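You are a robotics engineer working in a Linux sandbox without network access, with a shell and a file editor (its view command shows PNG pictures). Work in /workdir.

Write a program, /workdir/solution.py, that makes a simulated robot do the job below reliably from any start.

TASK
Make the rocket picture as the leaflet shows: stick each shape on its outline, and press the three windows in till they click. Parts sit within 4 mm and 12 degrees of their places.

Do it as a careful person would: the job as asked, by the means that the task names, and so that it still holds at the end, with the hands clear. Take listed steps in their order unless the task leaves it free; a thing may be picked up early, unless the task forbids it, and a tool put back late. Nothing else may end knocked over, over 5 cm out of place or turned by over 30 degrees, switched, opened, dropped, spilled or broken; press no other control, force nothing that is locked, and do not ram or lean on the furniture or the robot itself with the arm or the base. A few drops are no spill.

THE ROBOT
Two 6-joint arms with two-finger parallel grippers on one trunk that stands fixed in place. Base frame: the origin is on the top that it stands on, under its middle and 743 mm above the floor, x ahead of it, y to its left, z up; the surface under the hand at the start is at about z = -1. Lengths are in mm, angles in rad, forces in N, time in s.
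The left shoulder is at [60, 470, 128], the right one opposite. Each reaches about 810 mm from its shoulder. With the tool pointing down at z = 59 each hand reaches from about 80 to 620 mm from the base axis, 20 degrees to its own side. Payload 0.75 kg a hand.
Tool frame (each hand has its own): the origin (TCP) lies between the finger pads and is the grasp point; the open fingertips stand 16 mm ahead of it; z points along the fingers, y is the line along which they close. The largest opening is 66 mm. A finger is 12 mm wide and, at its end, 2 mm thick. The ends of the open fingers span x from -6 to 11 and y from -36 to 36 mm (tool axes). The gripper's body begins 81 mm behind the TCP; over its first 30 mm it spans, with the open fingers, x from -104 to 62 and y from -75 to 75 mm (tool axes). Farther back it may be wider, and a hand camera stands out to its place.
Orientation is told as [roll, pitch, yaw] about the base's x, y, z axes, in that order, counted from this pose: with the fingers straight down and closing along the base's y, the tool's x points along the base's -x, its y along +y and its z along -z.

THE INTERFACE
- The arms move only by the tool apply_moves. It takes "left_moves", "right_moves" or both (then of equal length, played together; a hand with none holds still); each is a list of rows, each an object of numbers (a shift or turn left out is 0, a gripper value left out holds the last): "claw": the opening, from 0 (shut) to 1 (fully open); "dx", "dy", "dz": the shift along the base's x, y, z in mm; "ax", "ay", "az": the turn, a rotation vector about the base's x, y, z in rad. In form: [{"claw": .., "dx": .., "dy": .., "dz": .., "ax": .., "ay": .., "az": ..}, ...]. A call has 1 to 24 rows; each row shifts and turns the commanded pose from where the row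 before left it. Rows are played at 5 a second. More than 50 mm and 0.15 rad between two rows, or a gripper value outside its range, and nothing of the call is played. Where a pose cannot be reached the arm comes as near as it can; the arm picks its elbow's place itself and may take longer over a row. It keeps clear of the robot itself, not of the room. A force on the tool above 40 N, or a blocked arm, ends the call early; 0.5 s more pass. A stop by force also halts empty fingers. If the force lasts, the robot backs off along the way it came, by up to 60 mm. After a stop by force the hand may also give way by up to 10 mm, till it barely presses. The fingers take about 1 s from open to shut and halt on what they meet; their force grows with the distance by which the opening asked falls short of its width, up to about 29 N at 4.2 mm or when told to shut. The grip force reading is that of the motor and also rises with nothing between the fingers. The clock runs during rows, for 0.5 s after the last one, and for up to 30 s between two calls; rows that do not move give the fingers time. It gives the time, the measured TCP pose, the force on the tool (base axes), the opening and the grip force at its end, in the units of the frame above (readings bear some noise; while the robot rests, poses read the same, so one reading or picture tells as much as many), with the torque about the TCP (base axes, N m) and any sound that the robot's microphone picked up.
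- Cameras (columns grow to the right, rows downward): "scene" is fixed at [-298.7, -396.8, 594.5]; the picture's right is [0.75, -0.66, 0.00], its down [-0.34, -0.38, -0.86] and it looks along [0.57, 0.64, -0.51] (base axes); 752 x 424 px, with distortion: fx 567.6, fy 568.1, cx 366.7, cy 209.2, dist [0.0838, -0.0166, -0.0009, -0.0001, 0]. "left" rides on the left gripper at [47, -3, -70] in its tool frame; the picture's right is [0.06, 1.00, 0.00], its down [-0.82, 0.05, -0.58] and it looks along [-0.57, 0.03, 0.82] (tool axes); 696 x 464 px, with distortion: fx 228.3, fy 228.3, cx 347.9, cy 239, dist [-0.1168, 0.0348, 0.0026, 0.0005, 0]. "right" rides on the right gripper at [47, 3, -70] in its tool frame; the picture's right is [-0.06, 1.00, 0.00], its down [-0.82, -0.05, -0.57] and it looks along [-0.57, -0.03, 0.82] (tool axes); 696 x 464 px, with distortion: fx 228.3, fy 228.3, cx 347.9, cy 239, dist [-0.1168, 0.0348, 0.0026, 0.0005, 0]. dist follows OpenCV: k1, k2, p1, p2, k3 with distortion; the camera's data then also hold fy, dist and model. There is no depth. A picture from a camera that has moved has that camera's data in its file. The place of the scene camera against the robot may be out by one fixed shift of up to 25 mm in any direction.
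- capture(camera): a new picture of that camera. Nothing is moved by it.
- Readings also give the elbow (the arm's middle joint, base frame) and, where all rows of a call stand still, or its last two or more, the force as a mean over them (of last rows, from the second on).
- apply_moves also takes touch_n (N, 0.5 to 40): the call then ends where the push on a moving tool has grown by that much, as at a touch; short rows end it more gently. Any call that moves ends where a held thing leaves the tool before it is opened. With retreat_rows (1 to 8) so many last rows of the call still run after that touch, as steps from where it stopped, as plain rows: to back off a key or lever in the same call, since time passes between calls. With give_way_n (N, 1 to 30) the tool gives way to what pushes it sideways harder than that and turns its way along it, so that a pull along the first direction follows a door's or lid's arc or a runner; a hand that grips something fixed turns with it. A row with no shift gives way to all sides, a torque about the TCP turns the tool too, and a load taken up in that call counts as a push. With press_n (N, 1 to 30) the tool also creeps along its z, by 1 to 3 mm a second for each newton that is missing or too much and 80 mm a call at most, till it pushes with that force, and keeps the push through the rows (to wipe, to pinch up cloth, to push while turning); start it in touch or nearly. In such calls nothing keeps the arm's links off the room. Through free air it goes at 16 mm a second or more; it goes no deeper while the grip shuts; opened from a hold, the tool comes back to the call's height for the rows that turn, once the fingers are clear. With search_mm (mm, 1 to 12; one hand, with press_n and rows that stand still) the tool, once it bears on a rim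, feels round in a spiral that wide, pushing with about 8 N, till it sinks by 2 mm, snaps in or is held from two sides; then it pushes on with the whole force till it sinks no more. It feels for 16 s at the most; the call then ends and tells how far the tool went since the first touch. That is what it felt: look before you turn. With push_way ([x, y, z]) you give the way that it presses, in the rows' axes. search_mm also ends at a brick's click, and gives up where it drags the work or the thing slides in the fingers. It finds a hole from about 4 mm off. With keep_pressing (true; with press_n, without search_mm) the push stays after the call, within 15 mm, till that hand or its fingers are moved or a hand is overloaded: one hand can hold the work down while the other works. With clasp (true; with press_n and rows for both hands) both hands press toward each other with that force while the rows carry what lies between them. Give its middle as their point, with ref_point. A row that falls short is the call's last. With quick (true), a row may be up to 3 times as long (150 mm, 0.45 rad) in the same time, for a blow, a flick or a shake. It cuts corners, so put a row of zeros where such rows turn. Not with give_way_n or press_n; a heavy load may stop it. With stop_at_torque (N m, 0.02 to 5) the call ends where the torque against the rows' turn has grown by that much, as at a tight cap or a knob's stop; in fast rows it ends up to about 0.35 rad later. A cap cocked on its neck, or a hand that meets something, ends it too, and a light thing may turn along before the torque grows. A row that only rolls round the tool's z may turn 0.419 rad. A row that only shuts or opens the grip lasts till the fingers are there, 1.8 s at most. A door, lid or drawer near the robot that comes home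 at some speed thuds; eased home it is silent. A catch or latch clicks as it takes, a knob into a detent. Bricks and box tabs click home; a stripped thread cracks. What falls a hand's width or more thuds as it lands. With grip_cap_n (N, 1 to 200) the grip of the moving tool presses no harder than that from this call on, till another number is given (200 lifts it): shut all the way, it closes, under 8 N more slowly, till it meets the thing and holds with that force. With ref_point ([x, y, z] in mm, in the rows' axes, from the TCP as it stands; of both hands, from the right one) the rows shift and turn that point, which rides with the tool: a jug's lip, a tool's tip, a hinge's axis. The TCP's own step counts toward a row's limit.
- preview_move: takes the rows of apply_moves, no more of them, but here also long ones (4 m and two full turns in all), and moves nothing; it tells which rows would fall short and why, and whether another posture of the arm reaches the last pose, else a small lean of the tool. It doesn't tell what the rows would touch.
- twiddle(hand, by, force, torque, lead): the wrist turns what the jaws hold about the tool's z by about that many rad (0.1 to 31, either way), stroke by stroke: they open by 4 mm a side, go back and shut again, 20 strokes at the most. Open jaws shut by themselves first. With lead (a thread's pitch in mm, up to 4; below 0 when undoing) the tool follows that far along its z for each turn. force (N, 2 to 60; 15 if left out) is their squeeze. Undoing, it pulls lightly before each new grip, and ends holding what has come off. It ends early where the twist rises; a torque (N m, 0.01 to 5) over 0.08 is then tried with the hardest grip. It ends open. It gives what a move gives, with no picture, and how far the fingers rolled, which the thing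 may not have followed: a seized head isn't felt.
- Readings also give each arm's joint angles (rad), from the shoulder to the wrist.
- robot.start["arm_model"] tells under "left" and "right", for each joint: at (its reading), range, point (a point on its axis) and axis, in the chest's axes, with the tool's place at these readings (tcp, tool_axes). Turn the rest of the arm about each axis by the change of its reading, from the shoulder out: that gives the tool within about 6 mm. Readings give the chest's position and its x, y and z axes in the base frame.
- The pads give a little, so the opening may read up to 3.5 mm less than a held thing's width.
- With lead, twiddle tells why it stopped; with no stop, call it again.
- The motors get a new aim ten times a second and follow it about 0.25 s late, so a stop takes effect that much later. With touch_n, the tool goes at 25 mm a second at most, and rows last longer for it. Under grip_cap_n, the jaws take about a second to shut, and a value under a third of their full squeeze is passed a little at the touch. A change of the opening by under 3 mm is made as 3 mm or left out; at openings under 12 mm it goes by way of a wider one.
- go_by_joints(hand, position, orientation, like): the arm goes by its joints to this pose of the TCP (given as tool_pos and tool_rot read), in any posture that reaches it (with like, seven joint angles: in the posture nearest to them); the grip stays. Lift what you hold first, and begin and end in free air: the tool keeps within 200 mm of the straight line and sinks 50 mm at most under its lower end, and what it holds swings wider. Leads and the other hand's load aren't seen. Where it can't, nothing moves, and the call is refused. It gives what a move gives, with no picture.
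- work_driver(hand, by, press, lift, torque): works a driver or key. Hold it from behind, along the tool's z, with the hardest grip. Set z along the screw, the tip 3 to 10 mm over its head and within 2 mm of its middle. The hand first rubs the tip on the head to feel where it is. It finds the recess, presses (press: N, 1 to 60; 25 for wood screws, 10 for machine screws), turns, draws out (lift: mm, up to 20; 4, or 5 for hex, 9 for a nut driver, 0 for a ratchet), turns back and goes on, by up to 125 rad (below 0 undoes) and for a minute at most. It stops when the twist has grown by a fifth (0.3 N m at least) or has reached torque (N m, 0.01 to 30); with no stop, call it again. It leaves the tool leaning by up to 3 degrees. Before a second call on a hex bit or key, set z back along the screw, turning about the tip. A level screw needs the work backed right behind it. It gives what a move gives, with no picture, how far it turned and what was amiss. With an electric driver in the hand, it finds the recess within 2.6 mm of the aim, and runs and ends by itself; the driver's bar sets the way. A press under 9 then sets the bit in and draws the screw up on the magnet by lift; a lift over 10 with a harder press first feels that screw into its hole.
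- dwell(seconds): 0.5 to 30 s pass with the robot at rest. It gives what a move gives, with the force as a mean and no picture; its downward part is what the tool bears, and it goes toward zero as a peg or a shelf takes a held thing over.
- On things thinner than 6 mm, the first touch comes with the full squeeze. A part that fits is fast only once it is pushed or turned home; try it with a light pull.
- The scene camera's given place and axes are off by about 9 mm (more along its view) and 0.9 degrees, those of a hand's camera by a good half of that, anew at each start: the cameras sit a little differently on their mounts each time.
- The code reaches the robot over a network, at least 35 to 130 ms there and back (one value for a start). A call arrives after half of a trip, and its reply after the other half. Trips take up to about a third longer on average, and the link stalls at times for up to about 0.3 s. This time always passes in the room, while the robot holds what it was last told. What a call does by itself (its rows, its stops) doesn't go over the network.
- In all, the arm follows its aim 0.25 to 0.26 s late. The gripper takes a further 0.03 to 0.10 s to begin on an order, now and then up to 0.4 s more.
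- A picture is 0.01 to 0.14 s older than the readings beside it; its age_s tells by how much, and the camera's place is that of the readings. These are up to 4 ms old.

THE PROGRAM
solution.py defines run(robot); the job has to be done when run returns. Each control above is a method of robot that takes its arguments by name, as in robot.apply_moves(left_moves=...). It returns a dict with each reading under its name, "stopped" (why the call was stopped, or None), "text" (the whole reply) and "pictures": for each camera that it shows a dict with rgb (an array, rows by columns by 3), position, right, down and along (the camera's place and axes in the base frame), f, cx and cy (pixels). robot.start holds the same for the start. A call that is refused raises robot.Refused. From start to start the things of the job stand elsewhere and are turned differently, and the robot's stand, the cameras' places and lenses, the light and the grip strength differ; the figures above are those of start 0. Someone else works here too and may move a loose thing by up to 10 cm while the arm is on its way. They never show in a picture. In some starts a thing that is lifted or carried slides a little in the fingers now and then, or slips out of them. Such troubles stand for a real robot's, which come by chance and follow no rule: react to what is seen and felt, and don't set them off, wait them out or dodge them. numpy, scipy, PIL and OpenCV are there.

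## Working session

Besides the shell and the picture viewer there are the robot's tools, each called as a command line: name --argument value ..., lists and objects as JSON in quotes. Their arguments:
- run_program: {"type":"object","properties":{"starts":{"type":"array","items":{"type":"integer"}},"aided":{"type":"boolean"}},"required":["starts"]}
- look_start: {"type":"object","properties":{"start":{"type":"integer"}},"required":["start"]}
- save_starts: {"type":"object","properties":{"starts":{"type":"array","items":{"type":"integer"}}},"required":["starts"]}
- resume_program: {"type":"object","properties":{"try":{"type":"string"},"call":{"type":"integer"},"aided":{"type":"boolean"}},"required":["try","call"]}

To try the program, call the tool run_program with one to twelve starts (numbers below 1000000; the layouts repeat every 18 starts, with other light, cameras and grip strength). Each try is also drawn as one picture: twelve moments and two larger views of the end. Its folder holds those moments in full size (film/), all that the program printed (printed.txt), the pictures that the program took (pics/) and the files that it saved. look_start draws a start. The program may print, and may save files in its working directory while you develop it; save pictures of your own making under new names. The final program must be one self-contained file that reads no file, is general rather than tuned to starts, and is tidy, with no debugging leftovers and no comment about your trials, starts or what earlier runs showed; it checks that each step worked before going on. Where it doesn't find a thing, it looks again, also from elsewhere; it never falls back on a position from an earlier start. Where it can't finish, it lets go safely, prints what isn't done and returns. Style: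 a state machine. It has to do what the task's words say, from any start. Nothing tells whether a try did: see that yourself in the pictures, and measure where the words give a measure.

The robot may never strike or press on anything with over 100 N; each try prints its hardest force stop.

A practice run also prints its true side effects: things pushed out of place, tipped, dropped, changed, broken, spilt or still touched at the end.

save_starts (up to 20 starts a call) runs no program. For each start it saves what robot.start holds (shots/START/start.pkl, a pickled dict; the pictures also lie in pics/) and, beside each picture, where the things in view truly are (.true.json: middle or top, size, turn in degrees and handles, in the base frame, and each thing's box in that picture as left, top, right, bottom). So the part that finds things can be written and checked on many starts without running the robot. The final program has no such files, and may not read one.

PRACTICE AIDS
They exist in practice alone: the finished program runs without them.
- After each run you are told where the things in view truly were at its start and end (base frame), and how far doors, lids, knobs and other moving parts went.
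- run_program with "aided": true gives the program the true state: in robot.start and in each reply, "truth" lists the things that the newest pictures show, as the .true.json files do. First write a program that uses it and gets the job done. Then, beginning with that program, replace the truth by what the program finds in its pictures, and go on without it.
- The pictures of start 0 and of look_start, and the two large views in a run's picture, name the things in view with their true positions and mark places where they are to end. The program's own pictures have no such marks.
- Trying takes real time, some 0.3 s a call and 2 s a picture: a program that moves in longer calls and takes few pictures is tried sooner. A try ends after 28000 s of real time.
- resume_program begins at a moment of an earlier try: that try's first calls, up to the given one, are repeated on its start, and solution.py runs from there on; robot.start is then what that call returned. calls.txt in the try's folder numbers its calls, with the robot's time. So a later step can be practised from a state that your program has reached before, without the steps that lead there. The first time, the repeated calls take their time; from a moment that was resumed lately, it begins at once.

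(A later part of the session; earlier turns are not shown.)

```bash
cd /workdir && cat src/5_scene.py src/6_plan.py
```

```text
# ------------------------------------------------------------------------------------------------- scene

LEAFLET_GAP, LEAFLET_LEAN, LEAFLET_HEIGHT = 10.0, 0.46, 275.0
TRAY_HEIGHT, TILE_HEIGHT, TILE_INSET = 12.0, 52.0, 8.0


@dataclass(eq=False)
class Part:
    kind: Kind
    pose: np.ndarray
    score: float = 0.0


class Scene:
    """What is on the table: the board, the parts, and the things to keep clear of."""

    def __init__(self, board, pictures, arms):
        self.board = board
        self.floor = board[2, 3] - BOARD_THICKNESS - MAT_THICKNESS / 2
        self.loose, self.stuck = [], []
        grid = table_grid(self.floor, 3)
        plans = [picture.from_above(grid) for picture in pictures]

        def patches(hues, width):
            votes = sum(np.where(coloured(rgb, hues, 0.2), 1, -1) * shown for rgb, shown in plans)
            mask = cv2.morphologyEx((votes > 0).astype(np.uint8), cv2.MORPH_CLOSE, np.ones((5, 5)))
            cv2.fillPoly(mask, cv2.findContours(mask, cv2.RETR_EXTERNAL, cv2.CHAIN_APPROX_SIMPLE)[0], 1)
            mask = cv2.morphologyEx(mask, cv2.MORPH_OPEN, np.ones((width, width)))
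            return [grid.place(cv2.convexHull(contour)[:, 0])
                    for contour in cv2.findContours(mask, cv2.RETR_EXTERNAL, cv2.CHAIN_APPROX_SIMPLE)[0]]

        mat = np.vstack(patches(MAT_HUES, 7) or [carry(board, lifted(BOARD))[:, :2]])
        self.mat = cv2.boxPoints(cv2.minAreaRect(mat.astype(np.float32))).astype(float)
        sides = np.roll(self.mat, 1, 0) - self.mat
        self.ahead = max(sides / norm(sides, axis=1, keepdims=True), key=lambda way: way[0])
        self.blocks = [(ring([54], 16), 0, 68), (ring([37], 16), 0, 105)]
        for arm in arms:
            self.blocks += [(ring([72], 16) + arm.shoulder[:2], 0, 120),
                            (rectangle(400, 220) + arm.shoulder[:2] - [95, 0], 0, 14)]
        for tray in patches(WOOD_HUES, 15):
            self.blocks += [(tray, 0, TRAY_HEIGHT), (tray, TILE_INSET, TILE_HEIGHT)]

    def clearance(self, points):
        """How far each point is from the robot's mast and feet, the tray, and the leaflets behind the mat."""
        height = points[:, 2] - self.floor
        before = (self.mat @ self.ahead).max() + LEAFLET_GAP - points[:, :2] @ self.ahead
        gaps = [np.maximum(before * np.cos(LEAFLET_LEAN) + height * np.sin(LEAFLET_LEAN), height - LEAFLET_HEIGHT),
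                np.hypot(points[:, 0] + 0.3 * (height - 70), points[:, 1]) - 27]
        gaps += [np.maximum(polygon_distance(polygon, points) + inset, height - top)
                 for polygon, inset, top in self.blocks]
        return np.min(gaps, 0)

    def parts(self, without=None):
        """The kind and pose of each part, loose or stuck."""
        return ([(part.kind, part.pose) for part in self.loose if part is not without]
                + [(part.kind, self.board @ part.pose) for part in self.stuck if part is not without])

    def room(self, points, without):
        """The least level gap between these points and the board or the parts that reach up to them."""
        gap = 50.0
        for kind, pose in self.parts(without) + [(SLAB, self.board @ shift(z=-BOARD_THICKNESS))]:
            local = carry(inv(pose), points)
            near = (local[:, 2] < kind.height + 0.5) & (norm(local[:, :2], axis=1) < kind.radius + gap)
            if near.any():
                gap = min(gap, polygon_distance(kind.outline, local[near]).min())
        return gap

    def sightings(self, picture, grid, z, kinds):
        """The loose parts that a picture shows at about this height."""
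        return [Part(kind, fit.pose, score) for kind, fit, score in find_parts(picture, grid, z, kinds)
                if self.clearance(fit.pose[None, :3, 3] + [0, 0, 20])[0] > 2
                and all(apart(fit.pose, self.board @ part.pose) > 12 for part in self.stuck if part.kind is kind)]

    def update(self, picture, place):
        """Takes over the poses of the loose parts that a picture shows round a place. Gives those parts."""
        grid = grid_round(place[:2, 3], 150, place[2, 3] + WINDOW.height, 1.5)
        seen = self.sightings(picture, grid, place[2, 3], {part.kind for part in self.loose})
        pairs = [(part, new) for part in self.loose for new in seen if part.kind is new.kind
                 and apart(part.pose, new.pose) < (200 if new.score > 0.62 else 20)]
        matched = []
        for part, new in sorted(pairs, key=lambda pair: apart(pair[0].pose, pair[1].pose)):
            if part not in matched and all(apart(new.pose, other.pose) > 12 for other in matched):
                dbg("  seen", part.kind.name, vector_of(inv(part.pose) @ new.pose) * [1, 1, 1, 57, 57, 57], round(new.score, 2))
                part.pose = levelled(new.pose)
                matched.append(part)
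        return matched

    def take_stock(self, pictures, wanted):
        """Finds the loose parts anew: of each kind as many as are wanted, those on which most pictures agree."""
        grid = table_grid(self.floor + WINDOW.height, 2)
        seen = [part for picture in pictures for part in self.sightings(picture, grid, self.floor, set(wanted))]
        merged = []
        for part in sorted(seen, key=lambda each: -each.score):
            same = next((other for other in merged if apart(other.pose, part.pose) < 20), None)
            if same is None:
                merged.append(Part(part.kind, part.pose, part.score ** 4))
            elif same.kind is part.kind:
                same.score += part.score ** 4
        merged.sort(key=lambda part: -part.score)
        self.loose = [part for kind in KINDS
                      for part in [each for each in merged if each.kind is kind][:wanted.count(kind)]]
        for part in self.loose:
            part.pose = shift(*part.pose[:2, 3], self.ground(part.pose, part)) @ turn(z=heading(part.pose))

    def ground(self, pose, without=None):
        """The height of what lies under this place: a stuck part, the body, the board, the mat or the table."""
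        place = pose[None, :3, 3]
        beneath = [(part.kind, self.board @ part.pose) for part in self.stuck]
        for kind, other in beneath + [each for each in self.parts(without) if each[0] is BODY]:
            if polygon_distance(kind.outline, carry(inv(other), place))[0] < 0:
                return other[2, 3] + kind.height
        if polygon_distance(BOARD, carry(inv(self.board), place))[0] < 0:
            return self.board[2, 3]
        return self.floor - MAT_THICKNESS / 2 * np.clip(polygon_distance(self.mat, place)[0] / 10 - 1, -1, 1)

    def lying_on(self, kind, pose):
        """The loose parts that lie where a part of this kind is to go."""
        spots = carry(pose, lifted(np.vstack([along_polygon(kind.outline * size, 4)[0] for size in (0.3, 0.65, 1)])))
        return [part for part in self.loose if self.ground(part.pose, part) > self.board[2, 3] - 1
                and polygon_distance(part.kind.outline, carry(inv(part.pose), spots)).min() < 3]

    def free_spots(self, part):
        """Level places with room for a part and the fingers round it."""
        spots = []
        for x in range(120, 461, 20):
            for y in range(-300, 301, 20):
                point = np.array([[x, y, self.floor]])
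                gap = min(self.room(point, part), self.clearance(point)[0],
                          abs(polygon_distance(self.mat, point)[0]) + 20)
                if gap > min(part.kind.radius, 32) + 12:
                    spots.append(shift(x, y, self.ground(shift(x, y))))
        return spots


# ---------------------------------------------------------------------------------------------- planning

HOVER = shift(z=38)
PICK_MARGIN, RELEASE_MARGIN = 4.5, 2.0
HAND_OUTLINE = np.array([[-110, -30], [-35, -77], [35, -77], [68, -28], [68, 28], [35, 77], [-35, 77], [-110, 30]])
HAND_POINTS = np.vstack([lifted(np.vstack([HAND_OUTLINE, along_polygon(HAND_OUTLINE, 30)[0]]), z) for z in (-78, -135)]
                        + [lifted(ring([50], 10), -200), [[62, -20, -58], [62, 20, -58]]])


def finger_points(opening):
    """Points on the outside of both fingers, in the tool's frame."""
    return np.array([[x, side * (opening / 2 + y), 16 - back]
                     for back in (0, 3, 7, 12, 25, 45, 70) for side in (1, -1)
                     for x in (-1.5 - 0.36 * back, 3.3, 8.1 + 0.21 * back) for y in (0.1 * back, 2.3 + 0.42 * back)])


def grips(kind):
    """The poses of the tool in a part's frame by which it can be held, each with a cost."""
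    for rank, point in enumerate(kind.grip_points):
        for yaw in (np.pi / 2, -np.pi / 2)[:1 + kind.symmetry % 2]:
            for pitch in (0, 0.2, -0.2, 0.4, -0.4, 0.6, -0.6):
                grip = shift(*point) @ shift(z=3 * abs(pitch)) @ turn(z=yaw) @ turn(y=pitch) @ DOWN @ inv(FINGERTIPS)
                yield grip, 3 * (rank > 0) + (60 if kind is WINDOW else 20) * pitch ** 2


def shortage(margin, least, ample):
    """A cost that is nil for an ample margin, rises to 10 at the least one, and is endless below that."""
    return np.inf if margin < least else 10 * (max(ample - margin, 0) / (ample - least)) ** 2


@dataclass
class Plan:
    """Which arm holds a part how, and where it puts it down."""
    cost: float
    arm: Arm = None
    grip: np.ndarray = None
    source: np.ndarray = None
    goal: np.ndarray = None
    final: bool = True


def cheapest(plans):
    return min(plans, key=lambda plan: plan.cost, default=Plan(np.inf))


class Planner:
    def __init__(self, scene, arms):
        self.scene, self.arms = scene, arms

    def arm_clearance(self, arm, joints):
        tool, points, _ = arm.chain(joints)
        gaps = self.scene.clearance(np.vstack([np.linspace(points[2], points[3], 6), carry(tool, HAND_POINTS)]))
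        return min(gaps[:6].min() - 40, gaps[6:].min())

    def posture_cost(self, arm, tool):
        joints = arm.inverse(tool)
        cost = (shortage(joints[2], 0.2, 0.7) + shortage(min(*(joints - JOINT_RANGES[0]), *(JOINT_RANGES[1] - joints)), 0.08, 0.3)
                + shortage(arm.upper * np.cos(joints[1]), -140, -40) + 0.1 * joints[5] ** 2)
        return cost if cost == np.inf else cost + shortage(self.arm_clearance(arm, joints), 5, 35)

    def cost(self, arm, tool, part, margin):
        """How awkward it is to have the hand at a part, with the fingers that far off it, and above it."""
        cost = (self.posture_cost(arm, tool) + self.posture_cost(arm, HOVER @ tool)) / 2
        if cost == np.inf:
            return cost
        fingers = carry(tool, np.vstack([finger_points(part.kind.grip_width + gap) for gap in (0, 2 * margin)]))
        return (cost + shortage(self.scene.clearance(fingers).min(), -2, 12)
                + shortage(self.scene.room(fingers, part), -2, 4))

    def best_twin(self, arm, part, pose, grip, margin):
        """The cost and the pose of the best of the like poses of a part."""
        options = [(self.cost(arm, pose @ twin @ grip, part, margin), pose @ twin) for twin in part.kind.twins]
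        return min(options, key=lambda option: option[0])

    def picks(self, part, pose):
        plans = []
        for arm in self.arms:
            for grip, extra in grips(part.kind):
                cost, source = self.best_twin(arm, part, pose, grip, PICK_MARGIN)
                plans.append(Plan(cost + extra, arm, grip, source))
        return sorted(plans, key=lambda plan: plan.cost)

    def transfer(self, part, picks, goal):
        """The best of the picks for bringing the part to the goal."""
        best = Plan(np.inf)
        for pick in picks:
            if pick.cost >= best.cost:
                break
            cost, twin = self.best_twin(pick.arm, part, goal, pick.grip, RELEASE_MARGIN)
            best = cheapest([best, Plan(pick.cost + cost, pick.arm, pick.grip, pick.source, twin)])
        return best

    def stops(self, part, picks):
        """Plans that lay the part on a free spot."""
        middle = shift(230, 60 * picks[0].arm.sign)
        return [replace(self.transfer(part, picks, spot @ turn(z=quarter * np.pi / 2)), final=False)
                for spot in sorted(self.scene.free_spots(part), key=lambda each: apart(each, middle))[:9:3]
                for quarter in range(4 if part.kind.symmetry < 5 else 1)]

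    def put_aside(self, part):
        return cheapest(self.stops(part, self.picks(part, part.pose)))

    def plan(self, part, goal):
        """Straight to the goal if that goes well, else to a free spot from which the part can be taken on."""
        picks = self.picks(part, part.pose)
        plans = [self.transfer(part, picks, goal)]
        if plans[0].cost > picks[0].cost + 14:
            for first in self.stops(part, picks):
                if first.cost + 8 < cheapest(plans).cost:
                    first.cost += 8 + self.transfer(part, self.picks(part, first.goal), goal).cost
                    plans.append(first)
        return cheapest(plans)

    def beside(self, arm, tool, part):
        """A pose shifted level from this one that gives a second line of sight to the part, as steep as may be."""
        def cost(pose):
            corners = carry(inv(pose) @ part.pose, lifted(part.kind.outline * (1 + 8 / part.kind.radius), 10))
            return (self.posture_cost(arm, pose) + apart(pose @ arm.mount, part.pose) / 10
                    + 60 * np.mean(~arm.picture.shows(carry(arm.picture.tool, corners))))

        return min((shift(*way, 8) @ tool for way in ring([58], 16)), key=cost)

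    def best_pose(self, options):
        """The arm and the pose of the tool that go best together, of poses that each come with a cost."""
        return min(((self.posture_cost(arm, tool) + extra + (apart(arm.pose(), arm.home) < 20), arm, tool)
                    for tool, extra in options for arm in self.arms), key=lambda option: option[0])

    def overhead(self, place, height):
        """An arm and a pose with the camera as straight above the place as it gets."""
        mount = shift(*-self.arms[0].drawn_mount[:3, 3] * [1, 0, 1])
        return self.best_pose([(shift(*place[:3, 3]) @ turn(z=yaw) @ turn(x=roll, y=lean) @ shift(z=height)
                                @ turn(y=0.2) @ DOWN @ mount, 40 * np.hypot(roll, lean))
                               for yaw in np.arange(-3, 3.1, 0.5)
                               for roll, lean in ((0, 0), (0.25, 0), (-0.25, 0), (0, -0.25), (0, -0.5))])[1:]

    def pressing(self, place):
        """An arm and a pose with the fingertips on the place, as upright as they get."""
        return self.best_pose([(shift(*place[:3, 3]) @ turn(z=yaw) @ turn(x=roll) @ DOWN @ inv(FINGERTIPS), 30 * abs(roll))
                               for yaw in np.arange(-3, 3.1, 0.5) for roll in (0, 0.2, -0.2, 0.4, -0.4)])[1:]

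    @staticmethod
    def leg(arm, start, end):
        """Joint angles on the way between two poses, on which the tool does not dip."""
        first, last = arm.inverse(start), arm.inverse(end)
        count = int(max(norm(end[:3, 3] - start[:3, 3]) / 28, abs(last - first).max() / 0.1)) + 1
        way = []
        for share in np.arange(1, count + 1) / count:
            pose = arm.forward(first + (last - first) * share)
            pose[2, 3] = max(pose[2, 3], start[2, 3] + (end[2, 3] - start[2, 3]) * share)
            way.append(arm.inverse(pose))
        return way

    def route(self, arm, goal):
        """Joint angles along a free way to the goal: the direct one, or else a higher one nearer to the arm."""
        start, options = arm.pose(), []
        load = np.vstack([finger_points(FULL_OPENING)[::5], lifted(ring([35], 8), 22)])

        def margin(joints):
            return min(self.arm_clearance(arm, joints), self.scene.clearance(carry(arm.forward(joints), load)).min())

        needed = min(20, margin(arm.joints()) - 2, margin(arm.inverse(goal)) - 2)
        hub = arm.inverse(shift(270, 170 * arm.sign, 130) @ DOWN)
        hub[5] = (arm.joints()[5] + arm.inverse(goal)[5]) / 2
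        up, over = (shift(z=max(0, 105 - pose[2, 3])) @ pose for pose in (start, goal))
        for stops in ([], [up, over], [up, arm.forward(hub), over]):
            way = [joints for a, b in zip([start] + stops, stops + [goal]) for joints in self.leg(arm, a, b)]
            options.append((min(map(margin, way)), way))
            if options[-1][0] >= needed:
                break
        return max(options, key=lambda option: option[0])[1]
```

```bash
cd /workdir && cat src/7_job.py
```

```text
# ----------------------------------------------------------------------------------------------- the job

TRIES_PER_STEP, MOST_SURVEYS, MOST_MISHAPS = 12, 4, 20
GRIP_FORCE, STICK_FORCE, CLICK_FORCE = 22, 10, 31
PLACE_TOLERANCE, TURN_TOLERANCE = 3.0, np.radians(7)
BLOOM = 0.8  # Bright edges spread in a picture, so that a part looks this much nearer than it is.


class State(Enum):
    SURVEY = auto()
    CHOOSE = auto()
    SEARCH = auto()
    LOOK_ROUND = auto()
    FIND_BOARD = auto()
    INSPECT = auto()
    PICK = auto()
    CARRY = auto()
    PUT_BACK = auto()
    LAY_DOWN = auto()
    STICK = auto()
    INSERT = auto()
    PRESS = auto()
    CHECK = auto()
    TICK_OFF = auto()
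    RECOVER = auto()
    REVIEW = auto()
    WITHDRAW = auto()
    DONE = auto()


@dataclass(eq=False)
class Step:
    """One part to fit: a window's place is in the body's frame, any other in the board's."""
    kind: Kind
    place: np.ndarray
    tries: int = 0
    part: Part = None


class Job:
    """The state machine. Each state is the method of its name and returns the next state."""

    def __init__(self, robot):
        self.robot = robot
        self.arms = [Arm(robot, "left"), Arm(robot, "right")]
        self.steps = [Step(*outline) for outline in OUTLINES]
        self.steps[5:5] = [Step(WINDOW, shift(0, y, BODY.height - SOCKET_DEPTH)) for y in SOCKETS]
        self.scene = self.planner = self.step = self.part = self.plan = self.held = None
        self.surveys, self.mishaps, self.board_lost = 0, 0, False

    def run(self):
        state = State.SURVEY
        while state is not State.DONE:
            dbg(state.name, self.step and self.step.kind.name)
            try:
                state = getattr(self, state.name.lower())()
            except (Blocked, self.robot.Refused) as reason:
                print(f"Stopped in {state.name}: {reason}")
                dbg("!! stopped", reason)
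                self.mishaps += 1
                state = State.RECOVER if self.mishaps < MOST_MISHAPS + 6 else State.DONE
        if self.held is not None:
            with suppress(Blocked, self.robot.Refused):
                self.arm.set_fingers(FULL_OPENING)
        if self.wanted():
            print("Not done:", ", ".join(kind.name for kind in self.wanted()))

    def look(self, arm):
        arm.picture = Picture(self.robot.capture(camera=arm.side)["pictures"][arm.side], arm)
        return arm.picture

    def travel(self, arm, goal, opening=None):
        """Brings one hand to a pose above the table, once the other is out of its way."""
        for other in self.arms:
            if other is not arm and apart(other.pose(), other.home) > 20:
                self.arm = other
                other.follow(self.planner.route(other, other.home), 45, FULL_OPENING)
        self.arm = arm
        if apart(arm.pose(), arm.home) < 20 and self.held is None:
            arm.anchor()
        arm.follow(self.planner.route(arm, goal), 45, opening)
        dbg("  travel", step_between(arm.pose(), goal) * [1, 1, 1, 57, 57, 57])
        if norm(fingertips(arm.pose()) - fingertips(goal)) > 15:
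            raise Blocked("the hand fell short")

    @staticmethod
    def table_views(arm, swing):
        return [swing @ shift(x, y * arm.sign, z) @ turn(y=pitch) @ DOWN
                for x, y, z, pitch in ((380, 330, 240, -0.15), (270, 230, 240, 0), (150, 170, 220, 0.3))]

    @staticmethod
    def board_views(arm, board):
        way = np.r_[board[:2, 3] - arm.shoulder[:2], 0]
        distance, bearing = norm(way), np.arctan2(way[1], way[0])
        for reach, height, yaw in ((470, 400, 0), (530, 330, bearing), (390, 350, bearing + 1.3 * arm.sign)):
            reach = min(reach, distance + 60)
            lean = min(0.8 * np.arctan2(distance - reach, height), 0.5)
            yield (shift(*(arm.shoulder + way * reach / distance)[:2], height)
                   @ turn(*np.cross(way / distance, [0, 0, lean])) @ turn(z=yaw) @ shift(z=-arm.hand) @ DOWN)

    def tour(self, arm, views):
        self.arm, pictures = arm, []
        for view in views:
            arm.follow([arm.inverse(view)], opening=FULL_OPENING)
            pictures.append(self.look(arm))
        return pictures

    def wanted(self):
        return [step.kind for step in self.steps if step.part is None]

    def body(self):
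        return next(part for part in self.scene.stuck if part.kind is BODY)

    def goal(self):
        place = self.step.place
        if self.step.kind is WINDOW:
            place = self.body().pose @ place
        elif self.step.kind is BODY:
            place = shift(y=-0.5) @ place
        elif self.step.kind is NOSE:
            place = shift(y=np.clip(self.body().pose[1, 3] - BODY_PLACE[1, 3] + 1, 0, 2.2)) @ place
        return self.scene.board @ place

    def survey(self):
        """Looks over the table with each hand, calibrates the arms on the board, and finds the parts."""
        if self.surveys >= MOST_SURVEYS:
            return State.DONE
        swing = shift(-12 * self.surveys, 45 * np.sin(2 * self.surveys))
        self.surveys += 1
        for arm in self.arms:
            arm.anchor()
        self.arm = self.arms[1]
        self.arm.follow([self.arm.inverse(self.arm.home)])
        pictures, sightings = [], []

        def sight_board(new):
            for picture in new:
                picture.refresh()
                pictures.append(picture)
                fit = search_board(picture, 0)
                if fit.count > 90 and fit.share > 0.6:
                    sightings.append((picture, inv(picture.camera) @ fit.pose, fit.information))

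        for arm in self.arms:
            first = self.tour(arm, self.table_views(arm, swing))
            mount, share = fit_mount(first)
            dbg("mount", share)
            if share < 0.5 and self.surveys < MOST_SURVEYS:
                return State.SURVEY
            arm.mount = mount
            arm.gains = grey_gains(first)
            sight_board(first)
            board = sightings[-1][0].camera @ sightings[-1][1] if sightings else shift(330, 0)
            sight_board(self.tour(arm, [*self.board_views(arm, swing @ board), arm.home]))
        if any(sum(picture.arm is arm for picture, _, _ in sightings) < 2 for arm in self.arms):
            return State.SURVEY
        board, misfits = calibrate(self.arms, sightings)
        dbg("cal", misfits)
        if np.median(misfits) > 6:
            return State.SURVEY
        for picture in pictures:
            picture.refresh()
        self.scene = Scene(board, pictures, self.arms)
        self.planner = Planner(self.scene, self.arms)
        self.scene.take_stock(pictures, self.wanted())
        dbg_cal(self)
        return State.CHOOSE

    def choose(self):
        self.step = next((step for step in self.steps if step.part is None), None)
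        if self.mishaps >= MOST_MISHAPS or self.step is not None and self.step.tries >= TRIES_PER_STEP:
            return State.WITHDRAW
        if self.step is None:
            return State.REVIEW
        self.step.tries += 1
        self.arm.anchor()
        in_the_way = self.scene.lying_on(self.step.kind, self.goal())
        if len(in_the_way) > 1 or any(part.kind is not self.step.kind for part in in_the_way):
            options = [(self.planner.put_aside(part), part) for part in in_the_way]
        else:
            options = [(self.planner.plan(part, self.goal()), part) for part in in_the_way or self.scene.loose
                       if part.kind is self.step.kind]
        self.plan, self.part = min(options, key=lambda option: option[0].cost, default=(Plan(np.inf), None))
        dbg("  plans", [(round(float(plan.cost), 1), plan.final) for plan, _ in options])
        return State.SEARCH if self.plan.cost == np.inf else State.INSPECT

    def search(self):
        pictures = []
        swing = shift(30 * np.sin(2 * self.step.tries), 60 * np.cos(2 * self.step.tries))
        for arm in self.arms:
            views = self.table_views(arm, swing)
            self.travel(arm, views[0], FULL_OPENING)
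            pictures += self.tour(arm, [*views, *self.board_views(arm, swing @ self.scene.board), arm.home])
        self.scene.take_stock(pictures, self.wanted())
        return State.CHOOSE

    def sight_part(self, arm, view):
        """Looks for the chosen part from a pose. Gives the picture if it shows the part."""
        self.travel(arm, view, FULL_OPENING)
        picture = self.look(arm)
        return picture if self.part in self.scene.update(picture, self.part.pose) else None

    def look_round(self):
        for height in (220, 330):
            if self.sight_part(*self.planner.overhead(self.part.pose, height)):
                self.part.pose[2, 3] = self.scene.ground(self.part.pose, self.part)
                return State.CHOOSE
        return State.SEARCH

    def inspect(self):
        part, plan, rays = self.part, self.plan, []
        hover, middle = HOVER @ plan.source @ plan.grip, np.array([0, 0, part.kind.height / 2])
        for view in (self.planner.beside(plan.arm, hover, part), hover):
            picture = self.sight_part(plan.arm, view)
            if picture is None:
                return State.LOOK_ROUND
            if apart(part.pose, plan.source) > 12:
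                return State.CHOOSE
            rays.append((picture.camera[:3, 3], part.pose[:3, 3] + middle))
        point, miss = crossing(rays)
        dbg("  crossing", point - middle - part.pose[:3, 3], round(miss, 2), round(point[2] - middle[2] - self.scene.ground(part.pose, part), 1))
        if miss > 1 or norm(point - rays[1][1]) > 10:
            return State.CHOOSE
        twist = wrapped(heading(part.pose) - heading(plan.source), 2 * np.pi / part.kind.symmetry)
        eye, by_size = rays[1]
        point = (point + by_size) / 2 + BLOOM * (by_size - eye) / (eye - by_size)[2]
        part.pose = plan.source = shift(*(point - middle)) @ turn(z=heading(plan.source) + twist)
        if abs(twist) > 0.3 or self.planner.cost(plan.arm, plan.source @ plan.grip, part, PICK_MARGIN) == np.inf:
            return State.CHOOSE
        return State.PICK

    def pick(self):
        arm, kind = self.arm, self.part.kind
        opening = kind.grip_width + 2 * PICK_MARGIN
        arm.descend(self.plan.source @ self.plan.grip, 1.3 if kind is NOSE else 2, opening)
        arm.set_fingers(0, grip_cap_n=GRIP_FORCE)
        dbg("  grip", arm.read("opening"), arm.read("finger_force"), round(slant(self.plan.grip @ DOWN), 1))
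        if arm.holds(kind):
            self.held = inv(arm.pose()) @ self.plan.source
            self.held[1, 3] = inv(self.plan.grip)[1, 3]
        else:
            arm.set_fingers(opening)
        arm.rise(HOVER[2, 3])
        return State.CHOOSE if self.held is None else State.CARRY

    def sight_held(self, picture):
        """Finds how the part lies between the fingers, where it may have slid."""
        def attempts(slides, spread):
            return [fit_part(picture, self.part.kind, picture.tool @ shift(x, 0, z) @ self.held, spread, (6, 4, 3, 2, 2),
                             shaded=True) for x, z in slides]

        fit = max(attempts([(0, 0), (2.5, 0), (-2.5, 0)], [2, 2, 0.2, 0.015, 0.015, 0.1]), key=lambda each: each.share - each.misfit)
        if fit.share < 0.65:
            loose = attempts([(x, z) for x in (-7, -3.5, 0, 3.5, 7) for z in (0, 3)], [3, 3, 2, 0.1, 0.1, 0.2])
            dbg("  loose fit", round(fit.share, 2), max(each.share for each in loose))
            fit = max([fit] + loose, key=lambda each: each.share + 0.12 * (each is fit))
        dbg("  held", vector_of(inv(picture.tool @ self.held) @ fit.pose) * [1, 1, 1, 57, 57, 57], fit.count, round(fit.share, 2), picture.opening)
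        if fit.share > 0.5:
            self.held = inv(picture.tool) @ fit.pose
        return fit.share > 0.5

    def sight_board(self, picture, guess=None):
        """Corrects the board's pose, most exactly under the hand."""
        guess = self.scene.board if guess is None else guess
        pivot = shift(*carry(inv(guess), picture.tool[:3, 3])[:2])
        others = self.scene.parts(self.part) + [
            (self.part.kind, self.part.pose if self.held is None else picture.tool @ self.held)]
        for reaches in ((9, 6, 4, 2, 2), (24, 16, 10, 6, 4, 2, 2)):
            fit = fit_pose(picture, lambda pose: board_marks(picture, pose), guess,
                           [reaches[0] / 2, reaches[0] / 2, 2, 0.004, 0.004, reaches[0] / 400], reaches, pivot, others)
            dbg("  board", vector_of(inv(self.scene.board @ pivot) @ fit.pose @ pivot) * [1, 1, 1, 57, 57, 57], fit.count, round(fit.share, 2))
            if fit.share > 0.7 and fit.count > 25:
                self.scene.board = levelled(fit.pose @ pivot) @ inv(pivot)
                return True
        return False

    def find_board(self):
        for height in (300, 360):
            self.travel(*self.planner.overhead(self.scene.board, height), FULL_OPENING)
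            picture = self.look(self.arm)
            board = self.scene.board
            guess, _ = match_shape(picture, SLAB, board[:2, 3], board[2, 3] - SLAB.height)
            guess = max((guess @ twin @ shift(z=SLAB.height) for twin in SLAB.twins), key=lambda pose: pose[0] @ board[0])
            if self.sight_board(picture, guess):
                break
        return State.CHOOSE

    def sight_body(self, picture):
        """Corrects the board's pose by the body, whose holes the windows have to meet."""
        body = self.body()
        others = [(kind, pose) for kind, pose in self.scene.parts(self.part) if kind is not BODY]
        fit = fit_part(picture, BODY, self.scene.board @ body.pose, [1, 1, 0.2, 0.004, 0.004, 0.01], (4, 3, 2, 2),
                       others + [(WINDOW, picture.tool @ self.held)], shaded=True)
        dbg("  body", vector_of(inv(self.scene.board @ body.pose) @ fit.pose) * [1, 1, 1, 57, 57, 57], fit.count, round(fit.share, 2))
        if fit.share > 0.6:
            self.scene.board = levelled(fit.pose @ self.step.place) @ inv(body.pose @ self.step.place)

    def put_back(self):
        self.plan.goal = self.plan.source
        self.travel(self.arm, HOVER @ self.plan.goal @ self.plan.grip)
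        return State.LAY_DOWN

    def carry(self):
        twin = inv(self.goal()) @ self.plan.goal
        self.travel(self.arm, shift(z=28) @ self.plan.goal @ self.plan.grip)
        if not self.arm.holds(self.part.kind):
            return State.RECOVER
        picture = self.look(self.arm)
        seen = self.sight_held(picture)
        if not self.plan.final:
            return State.LAY_DOWN
        self.board_lost = not self.sight_board(picture)
        if self.board_lost or not seen:
            return State.PUT_BACK
        if self.part.kind is WINDOW:
            self.sight_body(picture)
        self.plan.goal = self.goal() @ twin
        return State.INSERT if self.part.kind is WINDOW else State.STICK

    def let_go(self):
        arm = self.arm
        arm.lower(0, 0)
        self.part.pose = levelled(arm.pose() @ self.held)
        self.held = None
        arm.set_fingers(self.part.kind.grip_width + 2 * RELEASE_MARGIN)
        arm.rise(HOVER[2, 3])

    def lay_down(self):
        tool = self.plan.goal @ inv(self.held)
        self.arm.descend(shift(z=4) @ tool, 4)
        self.arm.touch_down(tool)
        self.let_go()
        self.part.pose[2, 3] = self.scene.ground(self.part.pose, self.part)
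        return State.FIND_BOARD if self.board_lost else State.CHOOSE

    def stick(self):
        arm, tool = self.arm, self.plan.goal @ inv(self.held)
        arm.descend(self.plan.goal @ shift(0, 2 * (self.part.kind is NOSE), 4.5) @ inv(self.held), 3)
        arm.line_up(tool, 0.7)
        arm.touch_down(tool)
        for force in (STICK_FORCE, 1.6 * STICK_FORCE):
            arm.lower(0, force)
            if arm.bearing() > 0.8 * STICK_FORCE:
                break
        dbg("  landed", fingertips(arm.pose()) - fingertips(tool))
        self.let_go()
        return State.CHECK

    def insert(self):
        arm, tool = self.arm, self.plan.goal @ inv(self.held)
        arm.descend(shift(z=SOCKET_DEPTH + 3) @ tool, 2.5)
        arm.line_up(shift(z=SOCKET_DEPTH) @ tool, 0.3)
        dbg(self.look(arm) and "")
        arm.touch_down(tool)
        dbg("  landed", fingertips(arm.pose()) - fingertips(tool))
        dbg(self.look(arm) and "")
        self.let_go()
        return State.CHECK

    def sight_placed(self, picture):
        """Finds the part on its place. Gives the fit, and its error as a share of the tolerance."""
        part, goal = self.part, self.goal()
        others = [(kind, pose) for kind, pose in self.scene.parts(self.step.part or part) if kind is WINDOW]
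        fit = max((fit_part(picture, part.kind, guess, [3, 3, 0.3, 0.01, 0.01, 0.1], (6, 4, 2, 2), others, shaded)
                   for guess in (goal, shift(z=goal[2, 3] - part.pose[2, 3]) @ part.pose) for shaded in (False, True)),
                  key=lambda each: each.count)
        if fit.share < 0.6:
            fit = fit_tilted(picture, part.kind, fit, others)
        error = inv(goal) @ fit.pose
        twist = abs(wrapped(heading(error), 2 * np.pi / part.kind.symmetry)) * (part.kind is not WINDOW)
        dbg("  placed", error[:3, 3], round(np.degrees(twist), 1), fit.count, round(fit.share, 2), round(slant(fit.pose), 2))
        return fit, max(norm(error[:3, 3]) / PLACE_TOLERANCE, twist / TURN_TOLERANCE) if fit.share > 0.45 else np.inf

    def check(self):
        """Looks whether the part lies on its place; if not, it is taken up again."""
        self.arm.set_fingers(FULL_OPENING)
        picture = self.look(self.arm)
        self.sight_board(picture)
        fit, error = self.sight_placed(picture)
        if error == np.inf:
            self.travel(*self.planner.overhead(self.goal(), 170), FULL_OPENING)
            picture = self.look(self.arm)
            self.sight_board(picture)
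            fit, error = self.sight_placed(picture)
        self.part.pose = levelled(fit.pose)
        if error > 1:
            return State.CHOOSE
        return State.PRESS if self.part.kind is WINDOW else State.TICK_OFF

    def press(self):
        arm, tool = self.planner.pressing(self.goal() @ shift(z=WINDOW.height))
        self.travel(arm, shift(z=30) @ tool, 0)
        arm.descend(shift(z=5) @ tool, 3)
        arm.line_up(tool, 1.5)
        arm.sounds.clear()
        arm.touch_down(tool)
        for force in range(12, 55, 6):
            if clicked(arm) or arm.bearing() > CLICK_FORCE:
                break
            arm.lower(0, force)
        arm.lower(0, 0)
        arm.rise(30)
        return State.TICK_OFF if clicked(arm) else State.CHOOSE

    def tick_off(self):
        self.scene.loose.remove(self.part)
        self.step.part = Part(self.part.kind, inv(self.scene.board) @ self.part.pose)
        self.scene.stuck.append(self.step.part)
        return State.CHOOSE

    def recover(self):
        arm = self.arm
        arm.rise(20)
        arm.anchor()
        if self.scene is None:
            return State.SURVEY
        if self.held is None:
            return State.CHOOSE
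        if arm.read("opening") > 5:
            return State.PUT_BACK
        self.part.pose = levelled(arm.pose() @ self.held)
        self.part.pose[2, 3] = self.scene.ground(self.part.pose, self.part)
        self.held = None
        return State.LOOK_ROUND

    def review(self):
        """Looks over the finished picture, and closer where in doubt. A shape that has shifted is done again."""
        doubtful = [step for step in self.steps if step.kind not in (BODY, WINDOW)]
        place, height = self.scene.board, 280
        while doubtful:
            self.travel(*self.planner.overhead(place, height), FULL_OPENING)
            picture, suspect = self.look(self.arm), doubtful[0]
            board_seen = self.sight_board(picture)
            for self.step in doubtful[::-1]:
                self.part = Part(self.step.kind, self.scene.board @ self.step.part.pose)
                fit, error = self.sight_placed(picture)
                if error < 1.33:
                    doubtful.remove(self.step)
            if height < 200 and suspect in doubtful:
                doubtful.remove(suspect)
                if board_seen:
                    self.scene.stuck.remove(suspect.part)
                    self.scene.loose.append(Part(suspect.kind, levelled(fit.pose)))
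                    suspect.part = None
                    return State.CHOOSE
            if doubtful:
                place, height = self.scene.board @ doubtful[0].place, 190
        return State.WITHDRAW

    def withdraw(self):
        self.travel(self.arm, self.arm.home, FULL_OPENING)
        return State.DONE


def clicked(arm):
    return any(word in sound for sound in arm.sounds for word in ("snap", "click"))


def run(robot):
    Job(robot).run()
```

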